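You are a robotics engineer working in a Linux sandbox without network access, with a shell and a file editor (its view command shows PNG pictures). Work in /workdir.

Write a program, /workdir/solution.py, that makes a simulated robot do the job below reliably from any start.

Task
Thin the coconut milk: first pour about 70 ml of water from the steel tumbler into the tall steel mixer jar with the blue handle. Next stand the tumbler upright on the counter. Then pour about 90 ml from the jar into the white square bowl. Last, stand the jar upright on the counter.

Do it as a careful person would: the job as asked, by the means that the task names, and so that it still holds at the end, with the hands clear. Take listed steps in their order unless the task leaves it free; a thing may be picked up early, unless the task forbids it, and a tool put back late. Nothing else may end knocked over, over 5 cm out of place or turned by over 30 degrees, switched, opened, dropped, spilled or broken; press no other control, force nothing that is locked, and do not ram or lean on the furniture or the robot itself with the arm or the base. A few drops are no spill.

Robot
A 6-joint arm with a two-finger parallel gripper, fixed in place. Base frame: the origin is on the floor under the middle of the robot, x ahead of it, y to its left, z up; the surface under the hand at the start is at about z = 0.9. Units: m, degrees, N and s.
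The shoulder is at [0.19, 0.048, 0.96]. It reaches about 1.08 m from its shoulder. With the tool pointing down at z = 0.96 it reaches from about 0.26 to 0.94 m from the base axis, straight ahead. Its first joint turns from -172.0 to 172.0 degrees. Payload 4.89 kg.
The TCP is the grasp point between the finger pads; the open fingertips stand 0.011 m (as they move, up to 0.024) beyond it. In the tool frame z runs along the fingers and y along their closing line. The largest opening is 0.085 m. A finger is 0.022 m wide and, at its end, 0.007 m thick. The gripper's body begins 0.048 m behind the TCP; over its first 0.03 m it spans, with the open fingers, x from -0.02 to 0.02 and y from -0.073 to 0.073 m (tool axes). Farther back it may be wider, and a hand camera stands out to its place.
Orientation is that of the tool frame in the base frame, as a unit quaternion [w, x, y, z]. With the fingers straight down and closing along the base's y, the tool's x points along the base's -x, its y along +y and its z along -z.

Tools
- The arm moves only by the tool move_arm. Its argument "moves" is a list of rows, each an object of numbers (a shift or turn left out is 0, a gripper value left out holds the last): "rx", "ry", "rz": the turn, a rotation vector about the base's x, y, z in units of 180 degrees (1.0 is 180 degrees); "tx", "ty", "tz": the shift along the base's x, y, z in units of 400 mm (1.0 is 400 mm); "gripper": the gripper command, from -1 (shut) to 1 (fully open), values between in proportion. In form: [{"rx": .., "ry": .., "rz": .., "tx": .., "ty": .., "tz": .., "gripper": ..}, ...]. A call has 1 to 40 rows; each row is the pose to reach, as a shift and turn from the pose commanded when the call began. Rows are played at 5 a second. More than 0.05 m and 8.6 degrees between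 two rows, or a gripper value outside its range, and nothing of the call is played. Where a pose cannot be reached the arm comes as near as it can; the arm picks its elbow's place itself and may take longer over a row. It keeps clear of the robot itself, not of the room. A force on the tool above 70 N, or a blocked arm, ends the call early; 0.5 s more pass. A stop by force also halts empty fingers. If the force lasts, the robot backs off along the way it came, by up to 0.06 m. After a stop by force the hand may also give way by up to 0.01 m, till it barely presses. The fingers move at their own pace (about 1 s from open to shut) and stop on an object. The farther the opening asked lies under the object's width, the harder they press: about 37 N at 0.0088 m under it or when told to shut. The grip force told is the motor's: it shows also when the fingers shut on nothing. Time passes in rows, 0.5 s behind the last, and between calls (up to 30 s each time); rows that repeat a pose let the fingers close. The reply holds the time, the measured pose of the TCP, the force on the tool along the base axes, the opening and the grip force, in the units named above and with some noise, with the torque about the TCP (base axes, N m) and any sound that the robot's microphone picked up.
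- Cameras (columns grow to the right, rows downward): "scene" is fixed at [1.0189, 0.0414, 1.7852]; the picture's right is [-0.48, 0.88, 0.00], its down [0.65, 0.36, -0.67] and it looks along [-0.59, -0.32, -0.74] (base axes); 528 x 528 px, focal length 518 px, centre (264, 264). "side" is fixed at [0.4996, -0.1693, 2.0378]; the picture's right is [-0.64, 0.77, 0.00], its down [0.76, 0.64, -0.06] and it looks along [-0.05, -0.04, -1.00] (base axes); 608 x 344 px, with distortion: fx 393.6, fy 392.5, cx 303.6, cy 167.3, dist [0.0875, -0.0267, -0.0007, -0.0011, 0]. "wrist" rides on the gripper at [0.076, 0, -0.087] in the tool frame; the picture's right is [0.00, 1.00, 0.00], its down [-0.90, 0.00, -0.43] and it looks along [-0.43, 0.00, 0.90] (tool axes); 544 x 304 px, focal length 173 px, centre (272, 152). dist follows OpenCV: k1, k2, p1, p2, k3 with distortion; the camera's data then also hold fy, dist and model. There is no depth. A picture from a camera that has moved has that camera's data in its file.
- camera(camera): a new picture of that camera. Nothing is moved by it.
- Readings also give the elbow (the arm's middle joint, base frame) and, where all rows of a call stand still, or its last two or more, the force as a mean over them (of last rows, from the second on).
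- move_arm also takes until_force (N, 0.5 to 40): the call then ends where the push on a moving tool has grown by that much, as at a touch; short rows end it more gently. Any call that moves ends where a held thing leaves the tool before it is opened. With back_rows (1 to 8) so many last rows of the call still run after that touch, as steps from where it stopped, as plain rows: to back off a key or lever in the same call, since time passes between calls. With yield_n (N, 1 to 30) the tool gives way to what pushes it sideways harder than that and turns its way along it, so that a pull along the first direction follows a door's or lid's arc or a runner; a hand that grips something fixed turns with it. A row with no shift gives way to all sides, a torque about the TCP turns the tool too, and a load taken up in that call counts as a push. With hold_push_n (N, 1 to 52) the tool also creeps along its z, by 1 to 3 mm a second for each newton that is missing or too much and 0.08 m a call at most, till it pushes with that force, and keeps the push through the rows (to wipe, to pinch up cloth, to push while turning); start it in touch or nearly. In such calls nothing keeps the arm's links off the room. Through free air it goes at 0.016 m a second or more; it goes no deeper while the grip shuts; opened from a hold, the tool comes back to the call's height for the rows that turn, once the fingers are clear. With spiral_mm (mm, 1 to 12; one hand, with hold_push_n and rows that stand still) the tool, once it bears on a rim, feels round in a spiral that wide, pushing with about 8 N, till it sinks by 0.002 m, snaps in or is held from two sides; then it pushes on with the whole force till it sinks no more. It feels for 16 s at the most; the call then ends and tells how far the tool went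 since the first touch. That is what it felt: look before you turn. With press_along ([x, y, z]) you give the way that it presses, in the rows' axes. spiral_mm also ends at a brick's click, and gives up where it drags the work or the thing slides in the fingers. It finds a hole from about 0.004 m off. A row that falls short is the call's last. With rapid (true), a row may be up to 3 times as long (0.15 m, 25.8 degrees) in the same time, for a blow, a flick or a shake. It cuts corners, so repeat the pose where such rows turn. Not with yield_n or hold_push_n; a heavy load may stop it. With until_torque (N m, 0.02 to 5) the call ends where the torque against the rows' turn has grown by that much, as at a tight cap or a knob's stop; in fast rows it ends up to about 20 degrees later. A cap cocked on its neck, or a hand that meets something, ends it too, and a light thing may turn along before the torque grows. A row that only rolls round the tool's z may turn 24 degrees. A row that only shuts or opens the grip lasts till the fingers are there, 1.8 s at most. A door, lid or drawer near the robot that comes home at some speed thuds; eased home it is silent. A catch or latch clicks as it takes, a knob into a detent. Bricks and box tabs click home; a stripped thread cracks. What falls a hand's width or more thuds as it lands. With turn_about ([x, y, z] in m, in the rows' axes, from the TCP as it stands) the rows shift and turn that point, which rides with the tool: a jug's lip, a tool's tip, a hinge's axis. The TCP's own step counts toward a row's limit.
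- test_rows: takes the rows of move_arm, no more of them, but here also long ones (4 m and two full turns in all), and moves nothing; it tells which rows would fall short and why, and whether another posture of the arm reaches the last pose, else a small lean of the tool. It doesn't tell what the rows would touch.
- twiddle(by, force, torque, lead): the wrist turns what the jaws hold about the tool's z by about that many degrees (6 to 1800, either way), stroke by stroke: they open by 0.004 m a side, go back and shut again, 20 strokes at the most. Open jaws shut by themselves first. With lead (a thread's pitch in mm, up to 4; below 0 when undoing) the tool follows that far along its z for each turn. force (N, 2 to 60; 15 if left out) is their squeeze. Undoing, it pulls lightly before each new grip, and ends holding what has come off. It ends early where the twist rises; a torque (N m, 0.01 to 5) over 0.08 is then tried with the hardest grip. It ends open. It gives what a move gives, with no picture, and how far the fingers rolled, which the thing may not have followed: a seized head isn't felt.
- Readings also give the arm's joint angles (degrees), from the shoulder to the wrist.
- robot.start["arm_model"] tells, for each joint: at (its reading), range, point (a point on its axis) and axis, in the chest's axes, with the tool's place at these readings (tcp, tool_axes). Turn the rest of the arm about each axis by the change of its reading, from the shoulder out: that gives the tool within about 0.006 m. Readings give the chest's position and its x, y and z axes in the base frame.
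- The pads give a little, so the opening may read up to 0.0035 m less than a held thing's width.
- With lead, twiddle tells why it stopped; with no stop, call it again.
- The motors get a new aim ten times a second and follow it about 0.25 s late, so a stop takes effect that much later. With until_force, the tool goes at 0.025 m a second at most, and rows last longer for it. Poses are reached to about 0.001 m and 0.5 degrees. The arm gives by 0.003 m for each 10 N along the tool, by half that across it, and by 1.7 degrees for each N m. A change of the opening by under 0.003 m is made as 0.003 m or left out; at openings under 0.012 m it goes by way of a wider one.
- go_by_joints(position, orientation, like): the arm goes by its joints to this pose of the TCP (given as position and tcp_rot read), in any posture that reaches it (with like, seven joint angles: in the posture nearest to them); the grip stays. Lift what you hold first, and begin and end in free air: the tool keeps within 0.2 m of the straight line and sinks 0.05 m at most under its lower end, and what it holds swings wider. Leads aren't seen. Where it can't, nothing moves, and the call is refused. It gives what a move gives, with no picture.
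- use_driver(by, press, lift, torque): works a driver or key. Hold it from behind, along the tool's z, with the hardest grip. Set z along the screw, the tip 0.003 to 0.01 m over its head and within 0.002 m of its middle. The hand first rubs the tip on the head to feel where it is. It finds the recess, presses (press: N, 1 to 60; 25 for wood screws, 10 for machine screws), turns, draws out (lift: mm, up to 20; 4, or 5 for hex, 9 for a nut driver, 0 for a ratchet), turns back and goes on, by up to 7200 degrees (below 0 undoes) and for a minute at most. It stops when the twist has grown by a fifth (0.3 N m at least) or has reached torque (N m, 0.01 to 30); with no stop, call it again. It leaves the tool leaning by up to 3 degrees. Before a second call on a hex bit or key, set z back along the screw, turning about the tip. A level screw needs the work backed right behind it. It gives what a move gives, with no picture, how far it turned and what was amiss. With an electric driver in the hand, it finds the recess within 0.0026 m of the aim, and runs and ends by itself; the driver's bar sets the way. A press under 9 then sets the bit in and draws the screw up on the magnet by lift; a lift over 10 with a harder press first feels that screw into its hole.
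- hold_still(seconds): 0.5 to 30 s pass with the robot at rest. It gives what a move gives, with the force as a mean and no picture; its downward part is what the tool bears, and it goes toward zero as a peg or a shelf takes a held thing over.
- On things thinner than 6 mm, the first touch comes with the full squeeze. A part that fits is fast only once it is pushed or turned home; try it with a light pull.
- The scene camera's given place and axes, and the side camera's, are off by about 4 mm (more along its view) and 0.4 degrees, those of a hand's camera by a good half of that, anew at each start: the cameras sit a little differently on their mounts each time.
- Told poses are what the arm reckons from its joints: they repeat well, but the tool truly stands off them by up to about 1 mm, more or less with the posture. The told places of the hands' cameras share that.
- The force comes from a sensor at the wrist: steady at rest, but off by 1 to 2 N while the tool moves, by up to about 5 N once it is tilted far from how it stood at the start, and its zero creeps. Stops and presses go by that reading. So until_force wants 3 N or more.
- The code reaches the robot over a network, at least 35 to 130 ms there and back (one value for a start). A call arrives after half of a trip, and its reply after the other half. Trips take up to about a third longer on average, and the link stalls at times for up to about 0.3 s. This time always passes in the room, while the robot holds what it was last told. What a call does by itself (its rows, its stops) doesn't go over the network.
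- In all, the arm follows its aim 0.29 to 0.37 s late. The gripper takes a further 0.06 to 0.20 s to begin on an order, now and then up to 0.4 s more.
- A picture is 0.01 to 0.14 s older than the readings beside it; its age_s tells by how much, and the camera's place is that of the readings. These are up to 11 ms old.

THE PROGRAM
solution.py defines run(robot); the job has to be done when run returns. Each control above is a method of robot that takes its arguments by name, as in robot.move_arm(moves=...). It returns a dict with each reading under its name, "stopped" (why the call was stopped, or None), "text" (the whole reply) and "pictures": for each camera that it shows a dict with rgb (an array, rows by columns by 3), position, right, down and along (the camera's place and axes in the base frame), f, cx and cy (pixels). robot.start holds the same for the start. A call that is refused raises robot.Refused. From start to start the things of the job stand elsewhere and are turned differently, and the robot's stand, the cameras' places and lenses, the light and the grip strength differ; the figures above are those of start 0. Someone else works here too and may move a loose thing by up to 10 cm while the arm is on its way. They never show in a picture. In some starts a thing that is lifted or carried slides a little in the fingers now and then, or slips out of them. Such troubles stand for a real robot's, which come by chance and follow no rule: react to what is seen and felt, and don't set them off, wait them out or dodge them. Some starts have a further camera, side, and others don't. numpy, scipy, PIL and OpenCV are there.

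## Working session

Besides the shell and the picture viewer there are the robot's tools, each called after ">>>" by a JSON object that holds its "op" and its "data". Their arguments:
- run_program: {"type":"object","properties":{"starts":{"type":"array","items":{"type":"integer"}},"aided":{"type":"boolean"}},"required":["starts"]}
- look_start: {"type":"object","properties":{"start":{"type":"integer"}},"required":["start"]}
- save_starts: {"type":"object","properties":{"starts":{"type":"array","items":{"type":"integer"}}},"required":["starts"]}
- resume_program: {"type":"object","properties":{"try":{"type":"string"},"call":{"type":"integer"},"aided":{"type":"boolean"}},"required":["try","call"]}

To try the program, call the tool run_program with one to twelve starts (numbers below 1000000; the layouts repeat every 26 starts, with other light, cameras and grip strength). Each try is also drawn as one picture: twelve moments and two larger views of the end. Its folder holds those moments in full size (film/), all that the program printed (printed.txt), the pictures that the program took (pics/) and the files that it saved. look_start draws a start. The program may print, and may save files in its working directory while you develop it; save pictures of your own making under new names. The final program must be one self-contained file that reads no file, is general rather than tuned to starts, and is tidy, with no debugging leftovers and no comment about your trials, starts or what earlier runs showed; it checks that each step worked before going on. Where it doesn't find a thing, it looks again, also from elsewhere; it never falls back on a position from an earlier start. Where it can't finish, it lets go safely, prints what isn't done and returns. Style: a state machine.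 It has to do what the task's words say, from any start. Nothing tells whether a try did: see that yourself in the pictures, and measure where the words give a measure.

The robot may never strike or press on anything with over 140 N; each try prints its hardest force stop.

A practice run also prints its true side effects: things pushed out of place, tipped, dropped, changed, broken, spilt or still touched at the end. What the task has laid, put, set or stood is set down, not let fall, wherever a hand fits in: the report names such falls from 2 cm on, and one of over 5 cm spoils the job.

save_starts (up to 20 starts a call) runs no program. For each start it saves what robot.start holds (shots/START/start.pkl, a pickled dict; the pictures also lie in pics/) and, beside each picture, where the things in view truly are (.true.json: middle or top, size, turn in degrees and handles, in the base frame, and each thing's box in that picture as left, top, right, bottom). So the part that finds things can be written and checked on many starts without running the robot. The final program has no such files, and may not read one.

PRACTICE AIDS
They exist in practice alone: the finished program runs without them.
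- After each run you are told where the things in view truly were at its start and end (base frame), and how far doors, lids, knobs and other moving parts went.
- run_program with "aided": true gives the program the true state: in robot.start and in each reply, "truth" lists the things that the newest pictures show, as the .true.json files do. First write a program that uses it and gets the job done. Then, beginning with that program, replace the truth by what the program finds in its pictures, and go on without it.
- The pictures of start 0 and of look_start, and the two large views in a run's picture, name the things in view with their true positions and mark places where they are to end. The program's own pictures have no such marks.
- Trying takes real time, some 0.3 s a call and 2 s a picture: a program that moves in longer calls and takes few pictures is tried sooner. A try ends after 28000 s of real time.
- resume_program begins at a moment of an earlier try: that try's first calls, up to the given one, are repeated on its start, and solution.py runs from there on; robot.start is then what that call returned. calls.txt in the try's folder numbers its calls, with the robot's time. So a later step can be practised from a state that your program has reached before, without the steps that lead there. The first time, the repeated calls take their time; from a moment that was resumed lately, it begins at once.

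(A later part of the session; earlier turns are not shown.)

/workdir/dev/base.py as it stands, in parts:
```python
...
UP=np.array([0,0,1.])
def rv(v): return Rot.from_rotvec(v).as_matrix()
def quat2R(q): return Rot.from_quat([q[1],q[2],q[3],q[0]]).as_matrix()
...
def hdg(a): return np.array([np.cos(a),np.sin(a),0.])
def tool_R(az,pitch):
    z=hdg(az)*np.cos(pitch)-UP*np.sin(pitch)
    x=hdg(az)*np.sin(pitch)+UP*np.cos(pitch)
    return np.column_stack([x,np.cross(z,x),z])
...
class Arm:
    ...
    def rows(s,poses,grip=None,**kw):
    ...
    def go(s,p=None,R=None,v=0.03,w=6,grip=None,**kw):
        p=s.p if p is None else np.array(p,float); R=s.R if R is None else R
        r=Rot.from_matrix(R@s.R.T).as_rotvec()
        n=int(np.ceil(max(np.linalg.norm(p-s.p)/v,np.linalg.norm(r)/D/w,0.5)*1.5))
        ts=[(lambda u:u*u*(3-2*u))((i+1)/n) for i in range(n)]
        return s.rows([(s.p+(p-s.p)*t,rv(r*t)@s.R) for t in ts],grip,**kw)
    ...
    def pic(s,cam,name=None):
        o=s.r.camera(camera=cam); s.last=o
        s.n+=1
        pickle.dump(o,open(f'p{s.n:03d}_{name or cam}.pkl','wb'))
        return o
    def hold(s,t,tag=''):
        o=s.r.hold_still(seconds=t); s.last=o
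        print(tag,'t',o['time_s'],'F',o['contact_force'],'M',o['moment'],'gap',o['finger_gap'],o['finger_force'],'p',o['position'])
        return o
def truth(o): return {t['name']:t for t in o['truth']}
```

```bash
cd /workdir; ls runs/002_start0 runs/002_start0/*/ ; cut -c1-330 runs/002_start0/printed.txt | head -120
```

```text
runs/002_start0:
calls.txt
film
film.png
p001_wrist.pkl
pics
printed.txt
solution.py

runs/002_start0/film/:
00_0s.png
01_17s.png
02_27s.png
03_42s.png
04_70s.png
05_87s.png
06_113s.png
07_130s.png
08_155s.png
09_182s.png
10_205s.png
11_231s.png

runs/002_start0/pics/:
000_scene.json
000_scene.png
000_side.json
000_side.png
000_wrist.json
000_wrist.png
104_wrist.json
104_wrist.png
dict_keys(['stopped', 'text', 'time_s', 'position', 'tcp_rot', 'contact_force', 'moment', 'finger_gap', 'finger_force', 'joint angles', 'elbow', 'chest position', 'chest axes', 'truth', 'pictures', 'arm_model'])
[{'name': 'steel tumbler', 'centre': [0.487, -0.556, 0.953], 'size': [0.074, 0.074, 0.105], 'yaw': -9.0, 'tilt': 0, 'foot_top_z': [0.9, 1.005]}, {'name': 'mixer jar', 'centre': [0.43, -0.236, 1.008], 'size': [0.194, 0.14, 0.215], 'yaw': -175.0, 'tilt': 0, 'foot_top_z': [0.9, 1.115], 'handles': [[0.343, -0.244, 1.039]]}, {'name':
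['Refused', 'start']
 t 1.6 F [0.2, 0.0, 0.1] M [0.0, 0.02, -0.01] gap 0.0853 0.0 p [0.2951, -0.2521, 1.3253]
time_s: 1.6
position: [0.2951, -0.2521, 1.3253]
tcp_rot: [-0.001, 0.0, 1.0, 0.001]
contact_force: [0.2, 0.0, 0.1]
mean force: [0.05, -0.08, 0.0]
moment: [0.0, 0.02, -0.01]
finger_gap: 0.0853
finger_force: 0.0
joint angles: [-69.8, -16.3, 0.0, 75.7, 59.3, 90.0, -69.8]
elbow: [0.025, 0.115, 1.368]
chest position: [-0.0001, 0.0001, 0.96]
chest axes: [[1.0, 0.0, 0.0], [0.0, 1.0, 0.0], [0.0, 0.0, 1.0]]
dict_keys(['stopped', 'text', 'time_s', 'position', 'tcp_rot', 'contact_force', 'mean force', 'moment', 'finger_gap', 'finger_force', 'joint angles', 'elbow', 'chest position', 'chest axes', 'truth', 'pictures'])
.5 t 2.6 F [0.1, -0.1, 0.1] M [0.01, 0.01, 0.01] gap 0.0853 0.0 p [0.2951, -0.2521, 1.3252]
.5 t 3.6 F [0.1, -0.1, 0.0] M [0.0, 0.01, 0.0] gap 0.0853 0.0 p [0.2952, -0.2521, 1.3252]
.5 t 4.7 F [0.0, 0.0, 0.0] M [0.01, -0.01, 0.01] gap 0.0853 0.1 p [0.2951, -0.2521, 1.3253]
.5 t 5.7 F [-0.1, -0.1, -0.2] M [0.0, -0.01, 0.01] gap 0.0853 0.1 p [0.2951, -0.2521, 1.3252]
.5 t 6.8 F [0.1, -0.2, -0.1] M [0.02, 0.0, 0.01] gap 0.0853 0.2 p [0.2952, -0.2521, 1.3252]
.5 t 7.8 F [0.1, 0.0, 0.1] M [0.0, 0.0, 0.0] gap 0.0853 0.2 p [0.2951, -0.2521, 1.3253]
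.5 t 8.8 F [-0.1, -0.1, 0.1] M [0.02, -0.02, 0.0] gap 0.0853 0.1 p [0.2951, -0.2521, 1.3253]
.5 t 9.9 F [0.1, -0.2, 0.2] M [0.01, 0.0, 0.01] gap 0.0853 0.0 p [0.2951, -0.2521, 1.3252]
.5 t 10.9 F [0.1, -0.2, 0.0] M [0.01, 0.02, 0.01] gap 0.0853 0.1 p [0.2951, -0.2521, 1.3252]
.5 t 12.0 F [0.1, 0.1, 0.0] M [-0.03, 0.01, 0.01] gap 0.0853 0.0 p [0.2951, -0.2521, 1.3253]
.5 t 13.0 F [0.1, -0.2, -0.2] M [0.01, 0.0, 0.01] gap 0.0853 0.1 p [0.2951, -0.2521, 1.3253]
.5 t 14.1 F [0.0, -0.1, -0.1] M [0.0, 0.0, 0.01] gap 0.0853 0.1 p [0.2951, -0.2521, 1.3253]
2 t 16.6 F [-0.1, -0.3, 0.0] M [0.03, -0.03, 0.01] gap 0.0853 0.0 p [0.2952, -0.2521, 1.3252]
2 t 19.1 F [0.0, 0.0, 0.1] M [0.0, -0.01, 0.0] gap 0.0853 0.0 p [0.2951, -0.2521, 1.3252]
2 t 21.7 F [-0.1, -0.1, -0.4] M [0.01, -0.03, 0.0] gap 0.0853 0.1 p [0.2951, -0.2521, 1.3252]
2 t 24.2 F [0.0, 0.0, 0.1] M [0.0, -0.01, 0.01] gap 0.0853 0.1 p [0.2951, -0.2521, 1.3253]
2 t 26.8 F [0.0, 0.0, 0.1] M [-0.01, -0.02, 0.0] gap 0.0853 0.1 p [0.2951, -0.2521, 1.3253]
2 t 29.3 F [-0.1, -0.1, 0.0] M [0.0, -0.03, 0.01] gap 0.0853 0.0 p [0.2951, -0.2521, 1.3253]
2 t 31.8 F [0.0, 0.0, 0.0] M [-0.01, -0.01, 0.0] gap 0.0853 0.0 p [0.2951, -0.2521, 1.3253]
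2 t 34.4 F [-0.1, 0.0, 0.1] M [0.0, -0.03, 0.01] gap 0.0853 0.0 p [0.2951, -0.2521, 1.3253]
2 t 36.9 F [0.1, -0.2, 0.0] M [0.02, 0.0, 0.0] gap 0.0853 0.0 p [0.2952, -0.2521, 1.3252]
2 t 39.5 F [-0.2, -0.1, -0.1] M [0.02, -0.03, 0.0] gap 0.0853 0.0 p [0.2952, -0.2521, 1.3252]
2 t 42.0 F [0.1, 0.1, 0.0] M [-0.01, 0.0, 0.01] gap 0.0853 0.0 p [0.2951, -0.2521, 1.3253]
2 t 44.5 F [0.0, -0.1, -0.2] M [0.02, -0.01, 0.01] gap 0.0853 0.1 p [0.2951, -0.2521, 1.3253]
8 t 53.1 F [0.0, -0.1, 0.2] M [0.01, -0.01, 0.0] gap 0.0853 0.1 p [0.2952, -0.2521, 1.3253]
8 t 61.6 F [0.0, 0.0, 0.1] M [-0.01, -0.01, 0.01] gap 0.0853 0.1 p [0.2951, -0.2521, 1.3253]
8 t 70.2 F [0.1, -0.2, 0.0] M [0.03, 0.01, 0.01] gap 0.0853 0.0 p [0.2951, -0.2521, 1.3253]
8 t 78.7 F [-0.1, -0.1, 0.1] M [0.02, -0.04, 0.02] gap 0.0853 0.0 p [0.2952, -0.2521, 1.3252]
8 t 87.2 F [-0.1, -0.1, 0.0] M [0.02, -0.02, 0.02] gap 0.0853 0.1 p [0.2952, -0.2521, 1.3253]
8 t 95.8 F [0.1, -0.2, -0.2] M [0.03, -0.01, 0.02] gap 0.0853 0.1 p [0.2951, -0.2521, 1.3252]
8 t 104.3 F [0.1, -0.2, 0.0] M [0.03, 0.0, 0.01] gap 0.0853 0.2 p [0.2951, -0.2521, 1.3252]
8 t 112.9 F [0.1, -0.2, -0.2] M [0.02, 0.01, 0.02] gap 0.0853 0.0 p [0.2952, -0.2521, 1.3252]
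8 t 121.4 F [0.0, 0.0, 0.0] M [0.0, -0.01, 0.01] gap 0.0853 0.0 p [0.2951, -0.2521, 1.3252]
8 t 129.9 F [-0.1, 0.0, -0.2] M [0.0, -0.02, 0.01] gap 0.0853 0.1 p [0.2951, -0.2521, 1.3253]
8 t 138.5 F [0.0, 0.0, -0.2] M [0.0, -0.01, 0.01] gap 0.0853 0.1 p [0.2951, -0.2521, 1.3253]
8 t 147.0 F [-0.1, 0.1, 0.1] M [0.0, -0.02, 0.01] gap 0.0853 0.3 p [0.2952, -0.2521, 1.3252]
time_s: 148.9
position: [0.3954, -0.2518, 1.3249]
tcp_rot: [-0.001, 0.001, 1.0, 0.001]
contact_force: [-0.8, 0.6, 0.4]
moment: [-0.08, -0.11, -0.01]
finger_gap: 0.0853
finger_force: 0.1
joint angles: [-55.5, -6.4, 0.0, 68.3, 61.7, 90.1, -55.4]
elbow: [0.0393, 0.0429, 1.382]
joints allow a turn about the tool's z of: [230.0, -120.0]
chest position: [-0.0001, 0.0001, 0.96]
chest axes: [[1.0, 0.0, 0.0], [0.0, 1.0, 0.0], [0.0, 0.0, 1.0]]
dict_keys(['stopped', 'text', 'time_s', 'position', 'tcp_rot', 'contact_force', 'moment', 'finger_gap', 'finger_force', 'joint angles', 'elbow', "joints allow a turn about the tool's z of", 'chest position', 'chest axes', 'truth', 'pictures']) dict_keys([])
ang0 t 152.4 F [-0.7, 0.6, 0.3] M [-0.06, -0.1, -0.01] gap 0.0853 0.0 p [0.3949, -0.2516, 1.3251]
ang0 t 154.9 F [-0.7, 0.5, 0.4] M [-0.06, -0.09, -0.02] gap 0.0853 0.2 p [0.3949, -0.2516, 1.3251]
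ang20 t 159.4 F [-0.4, 1.2, 0.2] M [-0.12, -0.02, -0.04] gap 0.0853 0.2 p [0.3954, -0.2517, 1.3255]
ang20 t 161.9 F [-0.3, 1.0, 0.3] M [-0.1, -0.02, -0.05] gap 0.0853 0.0 p [0.3954, -0.2517, 1.3255]
ang40 t 166.2 F [-1.1, 1.0, 0.1] M [-0.03, -0.08, -0.07] gap 0.0853 0.0 p [0.3952, -0.2521, 1.3251]
ang40 t 168.7 F [-0.9, 1.0, 0.3] M [-0.02, -0.05, -0.07] gap 0.0853 0.0 p [0.3952, -0.2521, 1.3252]
ang60 t 173.0 F [-1.2, 0.7, -0.3] M [0.01, -0.09, -0.08] gap 0.0853 0.1 p [0.3949, -0.2519, 1.3255]
ang60 t 175.5 F [-1.3, 0.7, -0.2] M [0.01, -0.09, -0.07] gap 0.0853 0.0 p [0.3949, -0.2519, 1.3255]
ang40 t 180.0 F [-1.0, 1.3, -0.1] M [-0.08, -0.09, -0.12] gap 0.0853 0.0 p [0.3952, -0.2519, 1.3249]
ang40 t 182.5 F [-1.0, 1.2, -0.2] M [-0.08, -0.1, -0.1] gap 0.0853 0.0 p [0.3952, -0.2519, 1.3249]
ang20 t 186.9 F [-0.3, 1.3, 0.4] M [-0.14, -0.03, -0.04] gap 0.0853 0.1 p [0.3954, -0.252, 1.325]
ang20 t 189.5 F [-0.5, 1.2, 0.3] M [-0.12, -0.05, -0.03] gap 0.0853 0.1 p [0.3954, -0.252, 1.325]
ang0 t 193.9 F [-0.7, 0.5, 0.2] M [-0.03, -0.1, 0.01] gap 0.0853 0.0 p [0.3955, -0.2517, 1.3252]
ang0 t 196.5 F [-0.4, 0.1, 0.2] M [0.02, -0.07, 0.01] gap 0.0853 0.1 p [0.3955, -0.2516, 1.3252]
ang20 t 200.9 F [-0.7, 0.6, 0.2] M [-0.04, -0.09, -0.01] gap 0.0853 0.0 p [0.3956, -0.2516, 1.3248]
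ang20 t 203.5 F [-0.5, 0.6, 0.1] M [-0.05, -0.07, -0.02] gap 0.0853 0.1 p [0.3956, -0.2516, 1.3248]
ang40 t 207.9 F [-1.3, 0.7, 0.1] M [-0.02, -0.1, -0.04] gap 0.0853 0.1 p [0.3952, -0.252, 1.3247]
ang40 t 210.5 F [-1.3, 0.7, 0.2] M [-0.02, -0.1, -0.04] gap 0.0853 0.0 p [0.3952, -0.252, 1.3247]
ang60 t 214.7 F [-0.8, 0.6, 0.4] M [0.0, 0.03, -0.09] gap 0.0853 0.0 p [0.3951, -0.2517, 1.3251]
ang60 t 217.3 F [-0.9, 1.0, 0.3] M [-0.02, 0.01, -0.13] gap 0.0853 0.0 p [0.3951, -0.2517, 1.3251]
ang40 t 221.5 F [-1.0, 1.1, -0.1] M [-0.08, -0.12, -0.08] gap 0.0853 0.0 p [0.3952, -0.2522, 1.3257]
ang40 t 224.1 F [-1.0, 1.1, 0.0] M [-0.08, -0.11, -0.07] gap 0.0853 0.0 p [0.3952, -0.2522, 1.3257]
ang20 t 228.5 F [-0.5, 0.5, 0.1] M [-0.03, -0.09, -0.01] gap 0.0853 0.0 p [0.3952, -0.252, 1.3253]
ang20 t 231.0 F [-0.5, 0.3, 0.2] M [0.0, -0.07, 0.01] gap 0.0853 0.1 p [0.3952, -0.252, 1.3253]
{'stopped': None, 'text': 'would fall short: row 1 (row 1: joint 3 at its end (1 is at the shoulder); short by 0.398 m and 0.0 degrees; no clear posture reaches the last pose from here)', 'would fall short': 'row 1 (row 1: joint 3 at its end (1 is at the shoulder); short by 0.398 m and 0.0 degrees; no clear posture reaches the l
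taken
```

```bash
cd /workdir; sed -i "s/'F',o\['contact_force'\]/'F',o['mean force']/" dev/base.py; cat > dev/e2.py <<'E'
def run(robot):
    a=Arm(robot)
    a.go([0.45,-0.3,1.35])
    R0=tool_R(170*D,90*D)
    a.go(R=R0)
    for i in range(8): a.hold(0.5,'.5')
    for i in range(8): a.hold(2,'2')
    for i in range(8): a.hold(8,'8')
    for i in range(3): a.hold(30,'30')
    for ang in (20,20,20,40,40,40,10,10,5,5,2,2,60,60,-20,-20,-40,20,20):
        a.go(R=rv([0,-ang*D,0])@R0); a.go(R=R0); a.hold(4,f'back from {ang}'); a.hold(4,f'back from {ang}')
    for k in range(2):
      for ang in list(range(0,60,4))+list(range(60,0,-4)):
        a.go(R=rv([0,-ang*D,0])@R0); o=a.hold(2,f'ang{ang}'); print('     ',o['joint angles'])
E
cat dev/base.py dev/e2.py > solution.py
```

```text
(no output)
```

>>> {"op": "run_program", "data": {"starts": [0,1], "aided": true}}

```text
start 0: the program ran to its end; ended at 655 s after 225 calls; force stops 0; side effects: none; picture: runs/003_start0/film.png
truly, at the start (base frame, m): steel tumbler middle [0.487, -0.556, 0.953], turned -9.0 degrees; mixer jar middle [0.43, -0.236, 1.008], turned -175.0 degrees; black granite counter top [0.8, -0.35, 0.9], turned -90.0 degrees; square bowl middle [0.741, -0.133, 0.932], turned -79.0 degrees
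truly, at the end (base frame, m): steel tumbler middle [0.487, -0.556, 0.953], turned -9.0 degrees; mixer jar middle [0.43, -0.236, 1.008], turned -175.0 degrees; black granite counter top [0.8, -0.35, 0.9], turned -90.0 degrees; square bowl middle [0.741, -0.133, 0.932], turned -79.0 degrees
96, -0.2996, 1.3504]
      [-78.3, -19.0, 0.0, 92.3, 87.8, 39.6, -61.3]
ang56 t 601.3 F [-0.71, 0.31, -0.77] M [0.06, -0.13, -0.01] gap 0.0853 0.1 p [0.4501, -0.2996, 1.3499]
      [-79.9, -20.2, 0.0, 95.2, 89.3, 35.2, -62.3]
ang60 t 604.8 F [-0.94, 0.61, -0.86] M [0.04, -0.16, -0.04] gap 0.0853 0.1 p [0.4505, -0.3001, 1.3496]
      [-81.4, -21.3, 0.0, 98.0, 91.0, 31.1, -63.2]
ang56 t 608.4 F [-0.53, 0.7, -0.53] M [0.0, -0.08, -0.04] gap 0.0853 0.0 p [0.4498, -0.3002, 1.3494]
      [-80.0, -20.2, 0.0, 95.2, 89.3, 35.3, -62.4]
ang52 t 612.1 F [-0.78, 0.57, -0.52] M [0.05, -0.1, -0.02] gap 0.0853 0.2 p [0.4501, -0.2999, 1.3501]
      [-78.2, -18.9, 0.0, 92.3, 87.9, 39.5, -61.3]
ang48 t 615.5 F [-0.47, 0.69, -0.66] M [0.0, -0.12, -0.03] gap 0.0853 0.1 p [0.4496, -0.2998, 1.35]
      [-76.5, -17.6, 0.0, 89.5, 86.2, 43.7, -60.3]
ang44 t 619.2 F [-0.39, 1.21, -0.55] M [-0.02, -0.08, -0.07] gap 0.0853 0.1 p [0.4501, -0.2998, 1.3499]
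      [-74.7, -16.2, 0.0, 86.8, 84.9, 47.6, -59.1]
ang40 t 622.6 F [-0.48, 1.31, -0.25] M [-0.07, -0.03, -0.05] gap 0.0853 0.1 p [0.4499, -0.2999, 1.3504]
      [-72.7, -14.6, 0.0, 83.6, 83.1, 52.0, -57.9]
ang36 t 626.1 F [-0.17, 0.91, -0.3] M [-0.03, -0.02, -0.06] gap 0.0853 0.1 p [0.4501, -0.2999, 1.3499]
      [-70.7, -13.0, 0.0, 80.9, 81.5, 56.2, -56.6]
ang32 t 629.7 F [-0.2, 0.86, -0.38] M [-0.02, -0.04, -0.02] gap 0.0853 0.0 p [0.4501, -0.2994, 1.3501]
      [-68.5, -11.2, 0.0, 77.7, 79.4, 60.5, -55.1]
ang28 t 633.2 F [0.01, 1.09, -0.23] M [-0.06, -0.01, -0.03] gap 0.0853 0.1 p [0.4496, -0.3, 1.3506]
      [-66.7, -9.5, 0.0, 74.9, 77.5, 64.3, -54.0]
ang24 t 636.8 F [0.21, 1.25, -0.24] M [-0.1, 0.05, -0.04] gap 0.0853 0.0 p [0.4501, -0.3001, 1.3501]
      [-64.6, -7.5, 0.0, 71.7, 75.1, 68.2, -52.5]
ang20 t 640.5 F [0.17, 0.78, -0.09] M [-0.08, 0.01, -0.02] gap 0.0853 0.0 p [0.4502, -0.2997, 1.3505]
      [-62.6, -5.5, 0.0, 68.6, 72.7, 72.1, -51.0]
ang16 t 644.1 F [0.1, 1.2, -0.53] M [-0.11, -0.01, -0.03] gap 0.0853 0.1 p [0.4499, -0.3001, 1.3505]
      [-60.5, -3.3, 0.0, 65.1, 69.8, 76.1, -49.5]
ang12 t 647.6 F [0.49, 0.39, 0.04] M [-0.03, 0.07, 0.0] gap 0.0853 0.0 p [0.4501, -0.2997, 1.35]
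      [-58.6, -1.4, 0.0, 62.3, 67.5, 79.8, -48.0]
ang8 t 651.0 F [0.48, 0.52, -0.46] M [-0.02, 0.05, 0.01] gap 0.0853 0.0 p [0.4498, -0.3002, 1.3504]
      [-56.8, 1.0, 0.0, 58.8, 64.2, 83.4, -46.5]
ang4 t 654.5 F [0.43, 0.64, -0.62] M [-0.07, 0.05, 0.01] gap 0.0853 0.0 p [0.4497, -0.3, 1.3502]
      [-55.1, 3.1, 0.0, 55.8, 61.4, 86.8, -45.0]

start 1: the program ran to its end; ended at 667 s after 225 calls; force stops 0; side effects: none; picture: runs/003_start1/film.png
truly, at the start (base frame, m): steel tumbler middle [0.57, -0.71, 0.953], turned 50.0 degrees; mixer jar middle [0.52, -0.414, 1.008], turned -107.0 degrees; black granite counter top [0.85, -0.35, 0.9], turned -90.0 degrees; square bowl middle [0.791, -0.133, 0.932], turned -79.0 degrees
truly, at the end (base frame, m): steel tumbler middle [0.57, -0.71, 0.953], turned 50.0 degrees; mixer jar middle [0.52, -0.414, 1.008], turned -107.0 degrees; black granite counter top [0.85, -0.35, 0.9], turned -90.0 degrees; square bowl middle [0.791, -0.133, 0.932], turned -79.0 degrees
 0.0 p [0.4495, -0.2999, 1.3503]
      [-78.3, -19.0, 0.0, 92.4, 87.9, 39.5, -61.6]
ang56 t 612.1 F [-1.01, 0.24, -3.68] M [-0.02, -0.52, 0.01] gap 0.0851 0.1 p [0.45, -0.3001, 1.3498]
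      [-79.9, -20.2, 0.0, 95.2, 89.4, 35.3, -62.5]
ang60 t 615.7 F [-1.26, 0.27, -4.11] M [-0.01, -0.57, 0.02] gap 0.0851 0.0 p [0.4497, -0.2994, 1.35]
      [-81.6, -21.4, 0.0, 98.0, 90.8, 31.0, -63.7]
ang56 t 619.4 F [-0.95, 0.16, -3.9] M [-0.02, -0.5, 0.04] gap 0.0851 0.2 p [0.45, -0.2992, 1.3499]
      [-79.9, -20.3, 0.0, 95.2, 89.4, 35.3, -62.5]
ang52 t 623.0 F [-0.75, 0.47, -3.19] M [-0.04, -0.39, -0.02] gap 0.0851 0.0 p [0.45, -0.2997, 1.3497]
      [-78.3, -18.9, 0.0, 92.4, 87.8, 39.4, -61.5]
ang48 t 626.5 F [-0.71, 0.25, -3.82] M [-0.01, -0.44, 0.03] gap 0.0851 0.0 p [0.4493, -0.3004, 1.3503]
      [-76.6, -17.6, 0.0, 89.4, 86.3, 43.7, -60.5]
ang44 t 630.2 F [-0.44, 0.19, -2.77] M [-0.04, -0.29, 0.01] gap 0.0851 0.0 p [0.4501, -0.3, 1.3501]
      [-74.5, -16.1, 0.0, 86.5, 84.8, 48.1, -59.1]
ang40 t 633.8 F [-0.14, 0.43, -2.73] M [-0.03, -0.27, 0.03] gap 0.0851 0.0 p [0.4496, -0.2998, 1.3501]
      [-72.6, -14.6, 0.0, 83.6, 83.1, 52.3, -57.9]
ang36 t 637.3 F [-0.37, 0.23, -2.38] M [-0.02, -0.24, 0.04] gap 0.0851 0.0 p [0.45, -0.2999, 1.3505]
      [-70.6, -13.0, 0.0, 80.8, 81.6, 56.4, -56.6]
ang32 t 641.0 F [0.08, 0.07, -2.32] M [0.0, -0.13, 0.04] gap 0.0851 0.1 p [0.4499, -0.2999, 1.3499]
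      [-68.5, -11.2, 0.0, 77.7, 79.5, 60.6, -55.1]
ang28 t 644.6 F [-0.07, -0.47, -2.11] M [0.05, -0.16, 0.07] gap 0.0851 0.1 p [0.4499, -0.2995, 1.3502]
      [-66.4, -9.4, 0.0, 74.6, 77.3, 64.7, -53.7]
ang24 t 648.3 F [-0.22, -0.28, -2.01] M [0.03, -0.14, 0.05] gap 0.0851 0.1 p [0.4499, -0.3002, 1.3501]
      [-64.6, -7.4, 0.0, 71.6, 75.0, 68.2, -52.5]
ang20 t 652.0 F [0.04, 0.3, -1.77] M [-0.05, -0.07, 0.01] gap 0.0851 0.1 p [0.45, -0.3, 1.3496]
      [-62.6, -5.6, 0.0, 68.7, 72.8, 72.2, -51.0]
ang16 t 655.8 F [0.04, 0.3, -1.67] M [-0.05, -0.03, 0.02] gap 0.0851 0.1 p [0.4501, -0.3005, 1.3499]
      [-60.5, -3.2, 0.0, 65.1, 69.9, 76.1, -49.5]
ang12 t 659.3 F [0.7, -0.25, -1.3] M [0.02, 0.05, 0.04] gap 0.0851 0.0 p [0.45, -0.2998, 1.3504]
      [-58.6, -1.3, 0.0, 62.1, 67.2, 79.8, -47.9]
ang8 t 662.9 F [0.05, -0.31, -0.83] M [0.04, 0.01, 0.03] gap 0.0851 0.1 p [0.4498, -0.2998, 1.3502]
      [-56.7, 0.9, 0.0, 58.9, 64.3, 83.6, -46.3]
ang4 t 666.6 F [0.86, -0.03, -1.15] M [-0.01, 0.09, 0.03] gap 0.0851 0.0 p [0.4502, -0.2998, 1.35]
      [-55.1, 3.4, 0.0, 55.3, 60.9, 86.6, -44.9]
```

```bash
cd /workdir; ls runs; for d in $(ls -d runs/* | tail -2); do grep -v '^      ' $d/printed.txt | sed 's/ M .*//' > /tmp/$(basename $d).txt; done; paste $(ls /tmp/0*_start*.txt | tail -2) | column -t -s$'\t'
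```

```text
002_start0
003_start0
003_start1bash: column: command not found
```

```bash
cd /workdir; paste $(ls /tmp/0*_start*.txt | tail -2) | expand -t 55
```

```text
.5 t 4.9 F [-0.57, 0.82, -0.07]                        .5 t 5.4 F [0.09, 0.17, -0.63]
.5 t 5.9 F [-0.56, 0.82, -0.09]                        .5 t 6.5 F [0.09, 0.18, -0.61]
.5 t 7.0 F [-0.58, 0.81, -0.07]                        .5 t 7.6 F [0.11, 0.2, -0.63]
.5 t 8.0 F [-0.59, 0.8, -0.06]                         .5 t 8.7 F [0.11, 0.2, -0.6]
.5 t 9.0 F [-0.62, 0.82, -0.03]                        .5 t 9.8 F [0.09, 0.2, -0.57]
.5 t 10.1 F [-0.64, 0.8, -0.07]                        .5 t 10.8 F [0.13, 0.22, -0.57]
.5 t 11.1 F [-0.61, 0.8, -0.04]                        .5 t 11.9 F [0.16, 0.19, -0.51]
.5 t 12.2 F [-0.62, 0.81, -0.06]                       .5 t 13.0 F [0.19, 0.2, -0.5]
2 t 14.7 F [-0.65, 0.81, -0.06]                        2 t 15.6 F [0.15, 0.23, -0.51]
2 t 17.2 F [-0.66, 0.79, -0.06]                        2 t 18.2 F [0.15, 0.26, -0.5]
2 t 19.8 F [-0.66, 0.82, -0.04]                        2 t 20.8 F [0.12, 0.29, -0.54]
2 t 22.3 F [-0.64, 0.83, -0.05]                        2 t 23.4 F [0.13, 0.32, -0.57]
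2 t 24.9 F [-0.68, 0.83, -0.06]                        2 t 26.0 F [0.17, 0.35, -0.57]
2 t 27.4 F [-0.7, 0.81, -0.07]                         2 t 28.6 F [0.12, 0.34, -0.58]
2 t 29.9 F [-0.68, 0.8, -0.06]                         2 t 31.2 F [0.07, 0.3, -0.57]
2 t 32.5 F [-0.67, 0.82, -0.07]                        2 t 33.8 F [0.09, 0.27, -0.57]
8 t 41.0 F [-0.66, 0.78, -0.08]                        8 t 42.4 F [0.08, 0.27, -0.63]
8 t 49.6 F [-0.64, 0.74, -0.13]                        8 t 51.0 F [0.07, 0.31, -0.61]
8 t 58.1 F [-0.66, 0.74, -0.1]                         8 t 59.6 F [0.05, 0.33, -0.57]
8 t 66.7 F [-0.68, 0.75, -0.06]                        8 t 68.2 F [-0.04, 0.33, -0.47]
8 t 75.2 F [-0.65, 0.79, -0.08]                        8 t 76.8 F [0.06, 0.31, -0.33]
8 t 83.7 F [-0.67, 0.8, -0.08]                         8 t 85.3 F [0.08, 0.23, -0.33]
8 t 92.3 F [-0.65, 0.82, -0.11]                        8 t 93.9 F [0.06, 0.29, -0.41]
8 t 100.8 F [-0.6, 0.79, -0.12]                        8 t 102.5 F [0.1, 0.32, -0.42]
30 t 131.4 F [-0.62, 0.75, -0.1]                       30 t 133.1 F [0.08, 0.28, -0.48]
30 t 161.9 F [-0.66, 0.78, -0.09]                      30 t 163.7 F [0.05, 0.35, -0.54]
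30 t 192.4 F [-0.64, 0.82, -0.08]                      30 t 194.3 F [-0.06, 0.44, -0.35]
back from 20 t 200.8 F [-0.1, 0.23, 0.01]              back from 20 t 202.4 F [-0.14, 0.83, -0.04]
back from 20 t 205.3 F [-0.08, 0.22, 0.0]              back from 20 t 207.0 F [-0.09, 0.82, -0.05]
back from 20 t 213.5 F [-0.05, 0.36, 0.04]             back from 20 t 215.5 F [0.0, 0.64, -0.21]
back from 20 t 218.0 F [-0.03, 0.36, 0.05]             back from 20 t 220.1 F [0.02, 0.64, -0.24]
back from 20 t 226.0 F [0.12, 0.15, 0.39]              back from 20 t 228.5 F [0.24, 0.68, -0.06]
back from 20 t 230.6 F [0.15, 0.16, 0.37]              back from 20 t 233.1 F [0.22, 0.67, -0.07]
back from 40 t 240.5 F [-0.24, 0.0, 0.25]              back from 40 t 243.6 F [0.4, -0.09, -0.1]
back from 40 t 245.1 F [-0.25, 0.01, 0.24]             back from 40 t 248.2 F [0.4, -0.1, -0.07]
back from 40 t 255.4 F [0.04, 0.32, -0.15]             back from 40 t 258.7 F [-0.29, 0.06, -0.66]
back from 40 t 259.9 F [0.05, 0.35, -0.11]             back from 40 t 263.3 F [-0.26, 0.04, -0.67]
back from 40 t 270.3 F [0.43, 0.37, 0.16]              back from 40 t 273.8 F [-0.06, 0.27, -0.87]
back from 40 t 274.9 F [0.43, 0.4, 0.09]               back from 40 t 278.4 F [-0.03, 0.27, -0.85]
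back from 10 t 282.0 F [-0.12, 0.18, 0.14]             back from 10 t 285.6 F [-0.13, 0.64, -1.25]
back from 10 t 286.6 F [-0.15, 0.17, 0.16]             back from 10 t 290.2 F [-0.15, 0.54, -1.29]
back from 10 t 293.7 F [0.21, 0.31, 0.19]              back from 10 t 297.5 F [-0.17, 0.42, -0.15]
back from 10 t 298.3 F [0.23, 0.31, 0.14]              back from 10 t 302.1 F [-0.14, 0.44, -0.14]
back from 5 t 305.0 F [-0.19, 0.22, 0.07]              back from 5 t 309.0 F [-0.37, 0.47, -0.16]
back from 5 t 309.6 F [-0.18, 0.24, 0.07]              back from 5 t 313.6 F [-0.37, 0.46, -0.13]
back from 5 t 316.3 F [-0.49, 0.23, 0.5]               back from 5 t 320.5 F [0.26, 0.07, -0.66]
back from 5 t 320.9 F [-0.5, 0.26, 0.46]               back from 5 t 325.1 F [0.22, 0.07, -0.65]
back from 2 t 327.2 F [-0.14, 0.36, -0.04]             back from 2 t 331.6 F [-0.49, 0.64, -0.5]
back from 2 t 331.8 F [-0.11, 0.38, 0.02]              back from 2 t 336.2 F [-0.51, 0.64, -0.53]
back from 2 t 338.1 F [0.13, 0.72, 0.14]               back from 2 t 342.7 F [-0.55, 0.08, -0.83]
back from 2 t 342.7 F [0.15, 0.72, 0.14]               back from 2 t 347.3 F [-0.51, 0.06, -0.81]
back from 60 t 355.0 F [-0.45, 0.57, -0.02]            back from 60 t 359.8 F [0.57, 0.07, -0.48]
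back from 60 t 359.6 F [-0.43, 0.54, -0.03]            back from 60 t 364.4 F [0.64, 0.01, -0.52]
back from 60 t 371.5 F [0.18, 0.47, -0.44]             back from 60 t 376.9 F [0.09, 0.15, -0.92]
back from 60 t 376.1 F [0.19, 0.5, -0.44]              back from 60 t 381.4 F [0.11, 0.2, -0.91]
back from -20 t 384.4 F [-0.37, 0.7, -0.19]            back from -20 t 389.8 F [0.08, 0.12, -0.73]
back from -20 t 389.0 F [-0.35, 0.71, -0.19]           back from -20 t 394.4 F [0.13, 0.1, -0.66]
back from -20 t 396.9 F [-0.24, 0.55, -0.29]           back from -20 t 403.1 F [0.12, -0.04, -0.71]
back from -20 t 401.5 F [-0.25, 0.54, -0.28]           back from -20 t 407.7 F [0.18, -0.05, -0.75]
back from -40 t 411.4 F [-0.23, 0.79, -0.05]           back from -40 t 418.4 F [0.47, -0.22, -0.62]
back from -40 t 416.0 F [-0.24, 0.75, -0.04]           back from -40 t 423.0 F [0.43, -0.21, -0.64]
back from 20 t 424.0 F [0.09, 0.17, 0.14]              back from 20 t 431.3 F [0.8, -0.09, -0.89]
back from 20 t 428.5 F [0.08, 0.16, 0.13]              back from 20 t 435.9 F [0.8, -0.01, -0.89]
back from 20 t 436.5 F [0.17, 0.2, -0.28]              back from 20 t 444.0 F [0.18, -0.1, -0.25]
back from 20 t 441.0 F [0.16, 0.23, -0.3]              back from 20 t 448.6 F [0.2, -0.17, -0.21]
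ang0 t 444.4 F [0.16, 0.21, -0.31]                     ang0 t 452.1 F [0.23, -0.19, -0.24]
ang4 t 448.1 F [-0.18, -0.06, 0.1]                     ang4 t 455.8 F [0.63, -0.07, -0.88]
ang8 t 451.6 F [0.14, 0.31, -0.25]                     ang8 t 459.4 F [0.6, -0.74, -0.88]
ang12 t 455.2 F [0.1, 0.82, 0.12]                      ang12 t 462.9 F [-0.03, -0.07, -1.42]
ang16 t 458.8 F [-0.37, 0.63, -0.13]                   ang16 t 466.4 F [0.24, 0.15, -2.0]
ang20 t 462.4 F [-0.28, 0.81, -0.06]                   ang20 t 470.2 F [0.26, -0.71, -1.35]
ang24 t 466.1 F [-0.3, 0.81, -0.37]                    ang24 t 473.9 F [-0.29, -0.14, -2.03]
ang28 t 469.7 F [-0.07, 0.82, -0.03]                   ang28 t 477.7 F [0.22, -0.05, -2.29]
ang32 t 473.4 F [-0.38, 1.28, -0.31]                   ang32 t 481.3 F [0.21, 0.5, -2.75]
ang36 t 476.8 F [-0.45, 0.81, -0.23]                   ang36 t 485.0 F [-0.45, -0.16, -2.93]
ang40 t 480.5 F [-0.59, 1.41, -0.06]                   ang40 t 488.8 F [-0.73, -0.03, -2.77]
ang44 t 483.9 F [-1.01, 1.11, -0.56]                   ang44 t 492.3 F [-0.41, 0.78, -3.63]
ang48 t 487.6 F [-1.05, 1.12, -0.22]                   ang48 t 496.1 F [-0.2, 0.26, -3.54]
ang52 t 491.0 F [-0.87, 1.05, -0.58]                   ang52 t 499.6 F [-0.77, 0.64, -3.76]
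ang56 t 494.7 F [-1.37, 0.44, -0.26]                   ang56 t 503.3 F [-1.13, 0.7, -3.48]
ang60 t 498.1 F [-0.98, 0.58, -0.94]                   ang60 t 506.9 F [-1.35, 0.45, -3.85]
ang56 t 501.6 F [-0.9, 0.91, -0.72]                    ang56 t 510.4 F [-0.99, 0.62, -3.45]
ang52 t 505.0 F [-0.8, 0.72, -0.33]                    ang52 t 514.1 F [-1.01, 0.91, -3.3]
ang48 t 508.5 F [-0.59, 1.15, -0.45]                   ang48 t 517.7 F [-0.13, 0.34, -3.29]
ang44 t 512.1 F [-0.63, 1.27, -0.36]                   ang44 t 521.4 F [0.08, 0.24, -3.15]
ang40 t 515.6 F [-0.56, 1.05, -0.18]                   ang40 t 524.9 F [-0.06, 0.33, -3.14]
ang36 t 519.2 F [0.02, 1.21, -0.07]                    ang36 t 528.7 F [-0.49, 0.27, -2.4]
ang32 t 522.9 F [-0.37, 0.84, 0.2]                     ang32 t 532.3 F [-0.12, -0.19, -2.27]
ang28 t 526.3 F [-0.2, 0.98, -0.38]                    ang28 t 536.0 F [-0.01, 0.06, -2.45]
ang24 t 530.0 F [0.11, 0.78, -0.53]                    ang24 t 539.8 F [0.1, -0.38, -1.75]
ang20 t 533.6 F [0.15, 0.93, -0.13]                    ang20 t 543.5 F [0.17, -0.34, -1.52]
ang16 t 537.1 F [-0.1, 1.06, -0.43]                    ang16 t 547.1 F [0.14, 0.27, -1.31]
ang12 t 540.5 F [0.24, 0.88, -0.14]                    ang12 t 550.6 F [0.44, 0.14, -1.56]
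ang8 t 544.0 F [0.72, 0.83, 0.21]                      ang8 t 554.1 F [0.4, -0.04, -0.96]
ang4 t 547.5 F [0.55, 0.21, -0.23]                     ang4 t 557.9 F [0.05, 0.29, -0.93]
ang0 t 551.1 F [0.44, 0.71, -0.07]                     ang0 t 561.4 F [0.51, 0.36, -0.44]
ang4 t 554.8 F [0.38, 0.42, -0.49]                     ang4 t 565.1 F [0.62, -0.17, -1.05]
ang8 t 558.4 F [-0.44, 0.88, -0.14]                    ang8 t 568.7 F [0.64, 0.07, -0.82]
ang12 t 561.9 F [0.42, 0.66, -0.15]                    ang12 t 572.2 F [0.43, -0.17, -1.24]
ang16 t 565.3 F [-0.1, 1.3, -0.34]                     ang16 t 575.8 F [0.64, -0.04, -1.53]
ang20 t 569.0 F [-0.31, 0.75, -0.22]                   ang20 t 579.5 F [-0.1, -0.01, -1.65]
ang24 t 572.6 F [0.0, 0.6, -0.38]                      ang24 t 583.2 F [0.4, -0.28, -1.98]
ang28 t 576.3 F [0.03, 1.27, -0.08]                    ang28 t 587.0 F [0.04, -0.4, -2.26]
ang32 t 579.7 F [-0.24, 0.78, -0.11]                   ang32 t 590.7 F [-0.03, -0.18, -1.97]
ang36 t 583.4 F [-0.35, 1.08, -0.48]                   ang36 t 594.2 F [-0.13, 0.15, -2.46]
ang40 t 587.0 F [-0.15, 1.25, -0.68]                   ang40 t 597.8 F [-0.47, 0.33, -2.6]
ang44 t 590.6 F [-0.35, 0.59, -0.29]                   ang44 t 601.3 F [-0.11, -0.2, -3.51]
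ang48 t 594.2 F [-0.63, 0.46, -0.85]                   ang48 t 605.1 F [-0.82, 0.58, -3.36]
ang52 t 597.7 F [-0.58, 0.72, -0.61]                   ang52 t 608.6 F [-0.62, 0.21, -3.28]
ang56 t 601.3 F [-0.71, 0.31, -0.77]                   ang56 t 612.1 F [-1.01, 0.24, -3.68]
ang60 t 604.8 F [-0.94, 0.61, -0.86]                   ang60 t 615.7 F [-1.26, 0.27, -4.11]
ang56 t 608.4 F [-0.53, 0.7, -0.53]                    ang56 t 619.4 F [-0.95, 0.16, -3.9]
ang52 t 612.1 F [-0.78, 0.57, -0.52]                   ang52 t 623.0 F [-0.75, 0.47, -3.19]
ang48 t 615.5 F [-0.47, 0.69, -0.66]                   ang48 t 626.5 F [-0.71, 0.25, -3.82]
ang44 t 619.2 F [-0.39, 1.21, -0.55]                   ang44 t 630.2 F [-0.44, 0.19, -2.77]
ang40 t 622.6 F [-0.48, 1.31, -0.25]                   ang40 t 633.8 F [-0.14, 0.43, -2.73]
ang36 t 626.1 F [-0.17, 0.91, -0.3]                    ang36 t 637.3 F [-0.37, 0.23, -2.38]
ang32 t 629.7 F [-0.2, 0.86, -0.38]                    ang32 t 641.0 F [0.08, 0.07, -2.32]
ang28 t 633.2 F [0.01, 1.09, -0.23]                    ang28 t 644.6 F [-0.07, -0.47, -2.11]
ang24 t 636.8 F [0.21, 1.25, -0.24]                    ang24 t 648.3 F [-0.22, -0.28, -2.01]
ang20 t 640.5 F [0.17, 0.78, -0.09]                    ang20 t 652.0 F [0.04, 0.3, -1.77]
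ang16 t 644.1 F [0.1, 1.2, -0.53]                      ang16 t 655.8 F [0.04, 0.3, -1.67]
ang12 t 647.6 F [0.49, 0.39, 0.04]                     ang12 t 659.3 F [0.7, -0.25, -1.3]
ang8 t 651.0 F [0.48, 0.52, -0.46]                     ang8 t 662.9 F [0.05, -0.31, -0.83]
ang4 t 654.5 F [0.43, 0.64, -0.62]                     ang4 t 666.6 F [0.86, -0.03, -1.15]
```

```bash
cd /workdir; cat >> dev/base.py <<'E'
SH=np.array([0.06,0,0.96]); L1,L2,D4,D5,D6=0.425,0.392,0.134,0.100,0.242
LO=np.array([-170,-95,2,-66,-170,-175.]);HI=np.array([170,112,164,273,170,175.])
R0T=np.diag([-1.,1,-1])
def ik(p,R,flip=1):
    z=R[:,2]; W=p-D6*z-SH; rho=np.hypot(W[0],W[1])
    if rho<D4+1e-3: return None
    q1=np.arctan2(W[1],W[0])-np.arcsin(D4/rho)
    r=hdg(q1); n=hdg(q1+np.pi/2)
    q5=flip*np.arccos(np.clip(z@n,-1,1))
    phi=np.arctan2(-flip*(z@r),-flip*z[2])
    u=np.cos(phi)*r-np.sin(phi)*UP
    A=W-D5*u; a,b=A@r,A[2]
    c=(a*a+b*b-L1*L1-L2*L2)/(2*L1*L2)
    if abs(c)>1: return None
    q3=np.arccos(c); q2=np.arctan2(a,b)-np.arctan2(L2*np.sin(q3),L1+L2*np.cos(q3))
    q4=(q2+q3-phi+76*D)%(2*np.pi)-76*D
    M=(rv(UP*q1)@rv([0,phi,0])@rv([-(q5-np.pi/2),0,0])@R0T).T@R
    return np.array([q1,q2,q3,q4,q5,np.arctan2(M[1,0],M[0,0])])/D
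def fk(q):
    q1,q2,q3,q4,q5,q6=np.array(q)*D
    r=hdg(q1); n=hdg(q1+np.pi/2); phi=q2+q3-q4
    R=rv(UP*q1)@rv([0,phi,0])@rv([-(q5-np.pi/2),0,0])@R0T@rv(UP*q6)
    p=SH+L1*(np.sin(q2)*r+np.cos(q2)*UP)+L2*(np.sin(q2+q3)*r+np.cos(q2+q3)*UP)+D4*n+D5*(np.cos(phi)*r-np.sin(phi)*UP)+D6*R[:,2]
    return p,R
def okq(q,m=3): return q is not None and np.all(q>LO+m) and np.all(q<HI-m)
def goj(s,p,R,step=5,grip=None,**kw):
    qa=ik(s.p,s.R); qb=ik(np.array(p,float),R)
    if not okq(qb): print('unreachable',p,qb); return None
    n=int(np.ceil(max(np.abs(qb-qa).max()/step,0.5)*1.5))
    while True:
        ps=[(s.p,s.R)]+[fk(qa+(qb-qa)*(lambda u:u*u*(3-2*u))((i+1)/n)) for i in range(n)]
        if all(np.linalg.norm(b[0]-a[0])<0.045 and Rot.from_matrix(b[1]@a[1].T).magnitude()<8*D for a,b in zip(ps,ps[1:])): break
        n+=2
    return s.rows(ps[1:],grip,**kw)
Arm.goj=goj
CAM=np.array([0.076,0,-0.087])
def look_pose(target,az,elev,dist,off=12):
    R=tool_R(az*D,(elev-25.5+off)*D)
    c=np.array(target)-dist*(hdg(az*D)*np.cos(elev*D)-UP*np.sin(elev*D))
    return c-R@CAM,R
def jar_axis(t):
    return np.array(t['centre'])-0.027*hdg(t['yaw']*D)
E
cat > /tmp/t.py <<'E'
exec(open('/workdir/dev/base.py').read())
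for s in range(0,16,3):
    d=pickle.load(open(f'/workdir/shots/{s}/start.pkl','rb'))
    q=np.delete(d['arm_model']['at'],2)
    print(q,ik(np.array(d['position']),quat2R(d['tcp_rot']))-q, fk(q)[0]-d['position'], d['arm_model']['range'])
print(fk([-81.4, -21.3, 98.0, 91.0, 31.1, -63.2])[0])
E
python3 /tmp/t.py
cat > dev/e3.py <<'E'
def run(robot):
    a=Arm(robot); T=truth(robot.start)
    J=jar_axis(T['mixer jar']); yaw=T['mixer jar']['yaw']; C=np.array(T['steel tumbler']['centre']); B=np.array(T['square bowl']['centre'])
    H=np.array(T['mixer jar']['handles'][0])
    def look(t,az,el,d,name):
        p,R=look_pose(t,az,el,d)
        print(name,p,ik(p,R))
        if not okq(ik(p,R)): return
        if a.p[2]<1.2: a.go([a.p[0],a.p[1],1.22])
        if p[2]<1.2: a.goj([p[0],p[1],1.22],R)
        a.goj(p,R); a.pic('wrist',name)
    Jt=np.array([J[0],J[1],1.115]); Ct=np.array([C[0],C[1],1.005]); Bt=np.array([B[0],B[1],0.96])
    look(Jt,90,90,0.2,'jar'); look(Jt,90,60,0.2,'jar')
    look(Bt,90,90,0.2,'bowl'); look(Bt,90,55,0.22,'bowl'); look(Bt,30,55,0.22,'bowl')
    look(H,90,90,0.25,'handle')
    look(H,90,45,0.2,'handle')
    look(H,175,50,0.2,'handle')
    look(H,5,35,0.18,'handle')
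    look(Ct,30,90,0.16,'tum'); look(Ct,30,65,0.16,'tum'); look(Ct,30,45,0.16,'tum');look(C,30,35,0.2,'tum')
E
cat dev/base.py dev/e3.py > solution.py
```

```text
[-69.83 -16.32  75.72  59.29  90.04 -69.79] [ 0.0017  0.0621 -0.0632 -0.0382  0.028  -0.0382] [ 0.      0.0003 -0.0001] [[-170.0, 170.0], [-95.0, 112.0], [0.0, 0.0], [2.0, 164.0], [-66.0, 273.0], [-170.0, 170.0], [-175.0, 175.0]]
[ -4.06 -18.14  76.78  58.66  90.    -4.04] [-0.0091 -0.0011  0.0142 -0.0069  0.     -0.0291] [0.     0.     0.0001] [[-170.0, 170.0], [-95.0, 112.0], [0.0, 0.0], [2.0, 164.0], [-66.0, 273.0], [-170.0, 170.0], [-175.0, 175.0]]
[-60.84 -17.08  76.12  59.06  90.03 -60.81] [-0.0217  0.0226 -0.0285 -0.026  -0.03   -0.0517] [-0.0001  0.0001 -0.    ] [[-170.0, 170.0], [-95.0, 112.0], [0.0, 0.0], [2.0, 164.0], [-66.0, 273.0], [-170.0, 170.0], [-175.0, 175.0]]
[-62.01 -16.97  75.99  59.15  89.94 -62.01] [0.0265 0.002  0.0232 0.0502 0.0127 0.0265] [-0.0001  0.0001  0.0001] [[-170.0, 170.0], [-95.0, 112.0], [0.0, 0.0], [2.0, 164.0], [-66.0, 273.0], [-170.0, 170.0], [-175.0, 175.0]]
[-29.73 -18.46  77.    58.52  89.99 -29.75] [ 0.0102 -0.0293  0.0548  0.0455  0.01    0.0302] [ 0.     -0.      0.0002] [[-170.0, 170.0], [-95.0, 112.0], [0.0, 0.0], [2.0, 164.0], [-66.0, 273.0], [-170.0, 170.0], [-175.0, 175.0]]
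[-12.35 -13.27  62.81  49.54  90.   -12.35] [ 0.0214 -0.0003  0.0055  0.0052  0.      0.0214] [ 0.     -0.0001  0.    ] [[-170.0, 170.0], [-95.0, 112.0], [0.0, 0.0], [2.0, 164.0], [-66.0, 273.0], [-170.0, 170.0], [-175.0, 175.0]]
[ 0.4504 -0.2999  1.3497]
```

>>> {"op": "run_program", "data": {"starts": [11], "aided": true}}

```text
start 11: the program crashed; ended at 26 s after 13 calls; force stops 0; side effects: none; picture: runs/004_start11/film.png
truly, at the start (base frame, m): steel tumbler middle [0.577, -0.578, 0.953], turned 34.0 degrees; mixer jar middle [0.466, -0.255, 1.008], turned -89.0 degrees; black granite counter top [0.8, -0.3, 0.9], turned -90.0 degrees; square bowl middle [0.741, -0.083, 0.932], turned -79.0 degrees
truly, at the end (base frame, m): steel tumbler middle [0.577, -0.578, 0.953], turned 34.0 degrees; mixer jar middle [0.466, -0.255, 1.008], turned -89.0 degrees; black granite counter top [0.8, -0.3, 0.9], turned -90.0 degrees; square bowl middle [0.741, -0.083, 0.932], turned -79.0 degrees; strainer middle [0.847, -0.294, 0.976], turned -139.0 degrees; coconut pulp middle [0.911, -0.24, 0.967]; steel pot middle [0.913, -0.239, 0.95], turned -90.0 degrees; chilli paste bowl middle [0.635, -0.103, 0.918], turned -90.0 degrees; square plate middle [0.695, -0.044, 0.908], turned -85.0 degrees; teaspoon middle [0.9, 0.065, 0.907], turned -6.0 degrees
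truly, parts that move: mixer speed dial turns from 0 (shut) to 105 (open) degrees: -0 at the start, -0 to -0 on the way, -0 at the end
jar [ 0.4655 -0.2816  1.2127] [-54.5204   3.9766  73.7717  66.6863  82.2128  34.7244]
jar [ 0.4655 -0.3232  1.1728] [-62.5432  21.745   59.7496  41.3949  71.4951  20.652 ]
bowl [ 0.741  -0.1366  1.0577] [-26.742   28.7897  65.4164  88.0404  77.9669  62.6075]
bowl [ 0.741  -0.1944  1.0256] [-38.8021  43.6244  49.8637  58.179   54.2908  39.4909]
unreachable [np.float64(0.741), np.float64(-0.19438679195298303), 1.22] None
bowl [ 0.6445 -0.1387  1.0256] [-44.2383   6.7565 118.3432 142.1677  43.8799 113.072 ]
Traceback (most recent call last):
  File "solution.py", line 105, in run
    look(Bt,90,90,0.2,'bowl'); look(Bt,90,55,0.22,'bowl'); look(Bt,30,55,0.22,'bowl')
                                                           ~~~~^^^^^^^^^^^^^^^^^^^^^^
  File "solution.py", line 101, in look
    if p[2]<1.2: a.goj([p[0],p[1],1.22],R)
                 ~~~~~^^^^^^^^^^^^^^^^^^^^
  File "solution.py", line 78, in goj
    n=int(np.ceil(max(np.abs(qb-qa).max()/step,0.5)*1.5))
                             ~~^~~
TypeError: unsupported operand type(s) for -: 'float' and 'NoneType'
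```

```bash
cd /workdir; sed -i "s/look(Bt,90,90,0.2,'bowl'); look(Bt,90,55,0.22,'bowl'); look(Bt,30,55,0.22,'bowl')/look(Bt,30,55,0.22,'bowl'); print(a.last['truth'])/" dev/e3.py; sed -i "s/a.pic('wrist',name)/a.pic('wrist',name); T.update(truth(a.last))/" dev/e3.py; cat >> dev/e3.py <<'E'
    look([0.8,-0.6,0.9],20,45,0.6,'room'); look([0.8,0.1,0.9],40,45,0.6,'room')
    for t in T.values(): print(t)
E
cat dev/base.py dev/e3.py > solution.py
```

```text
(no output)
```

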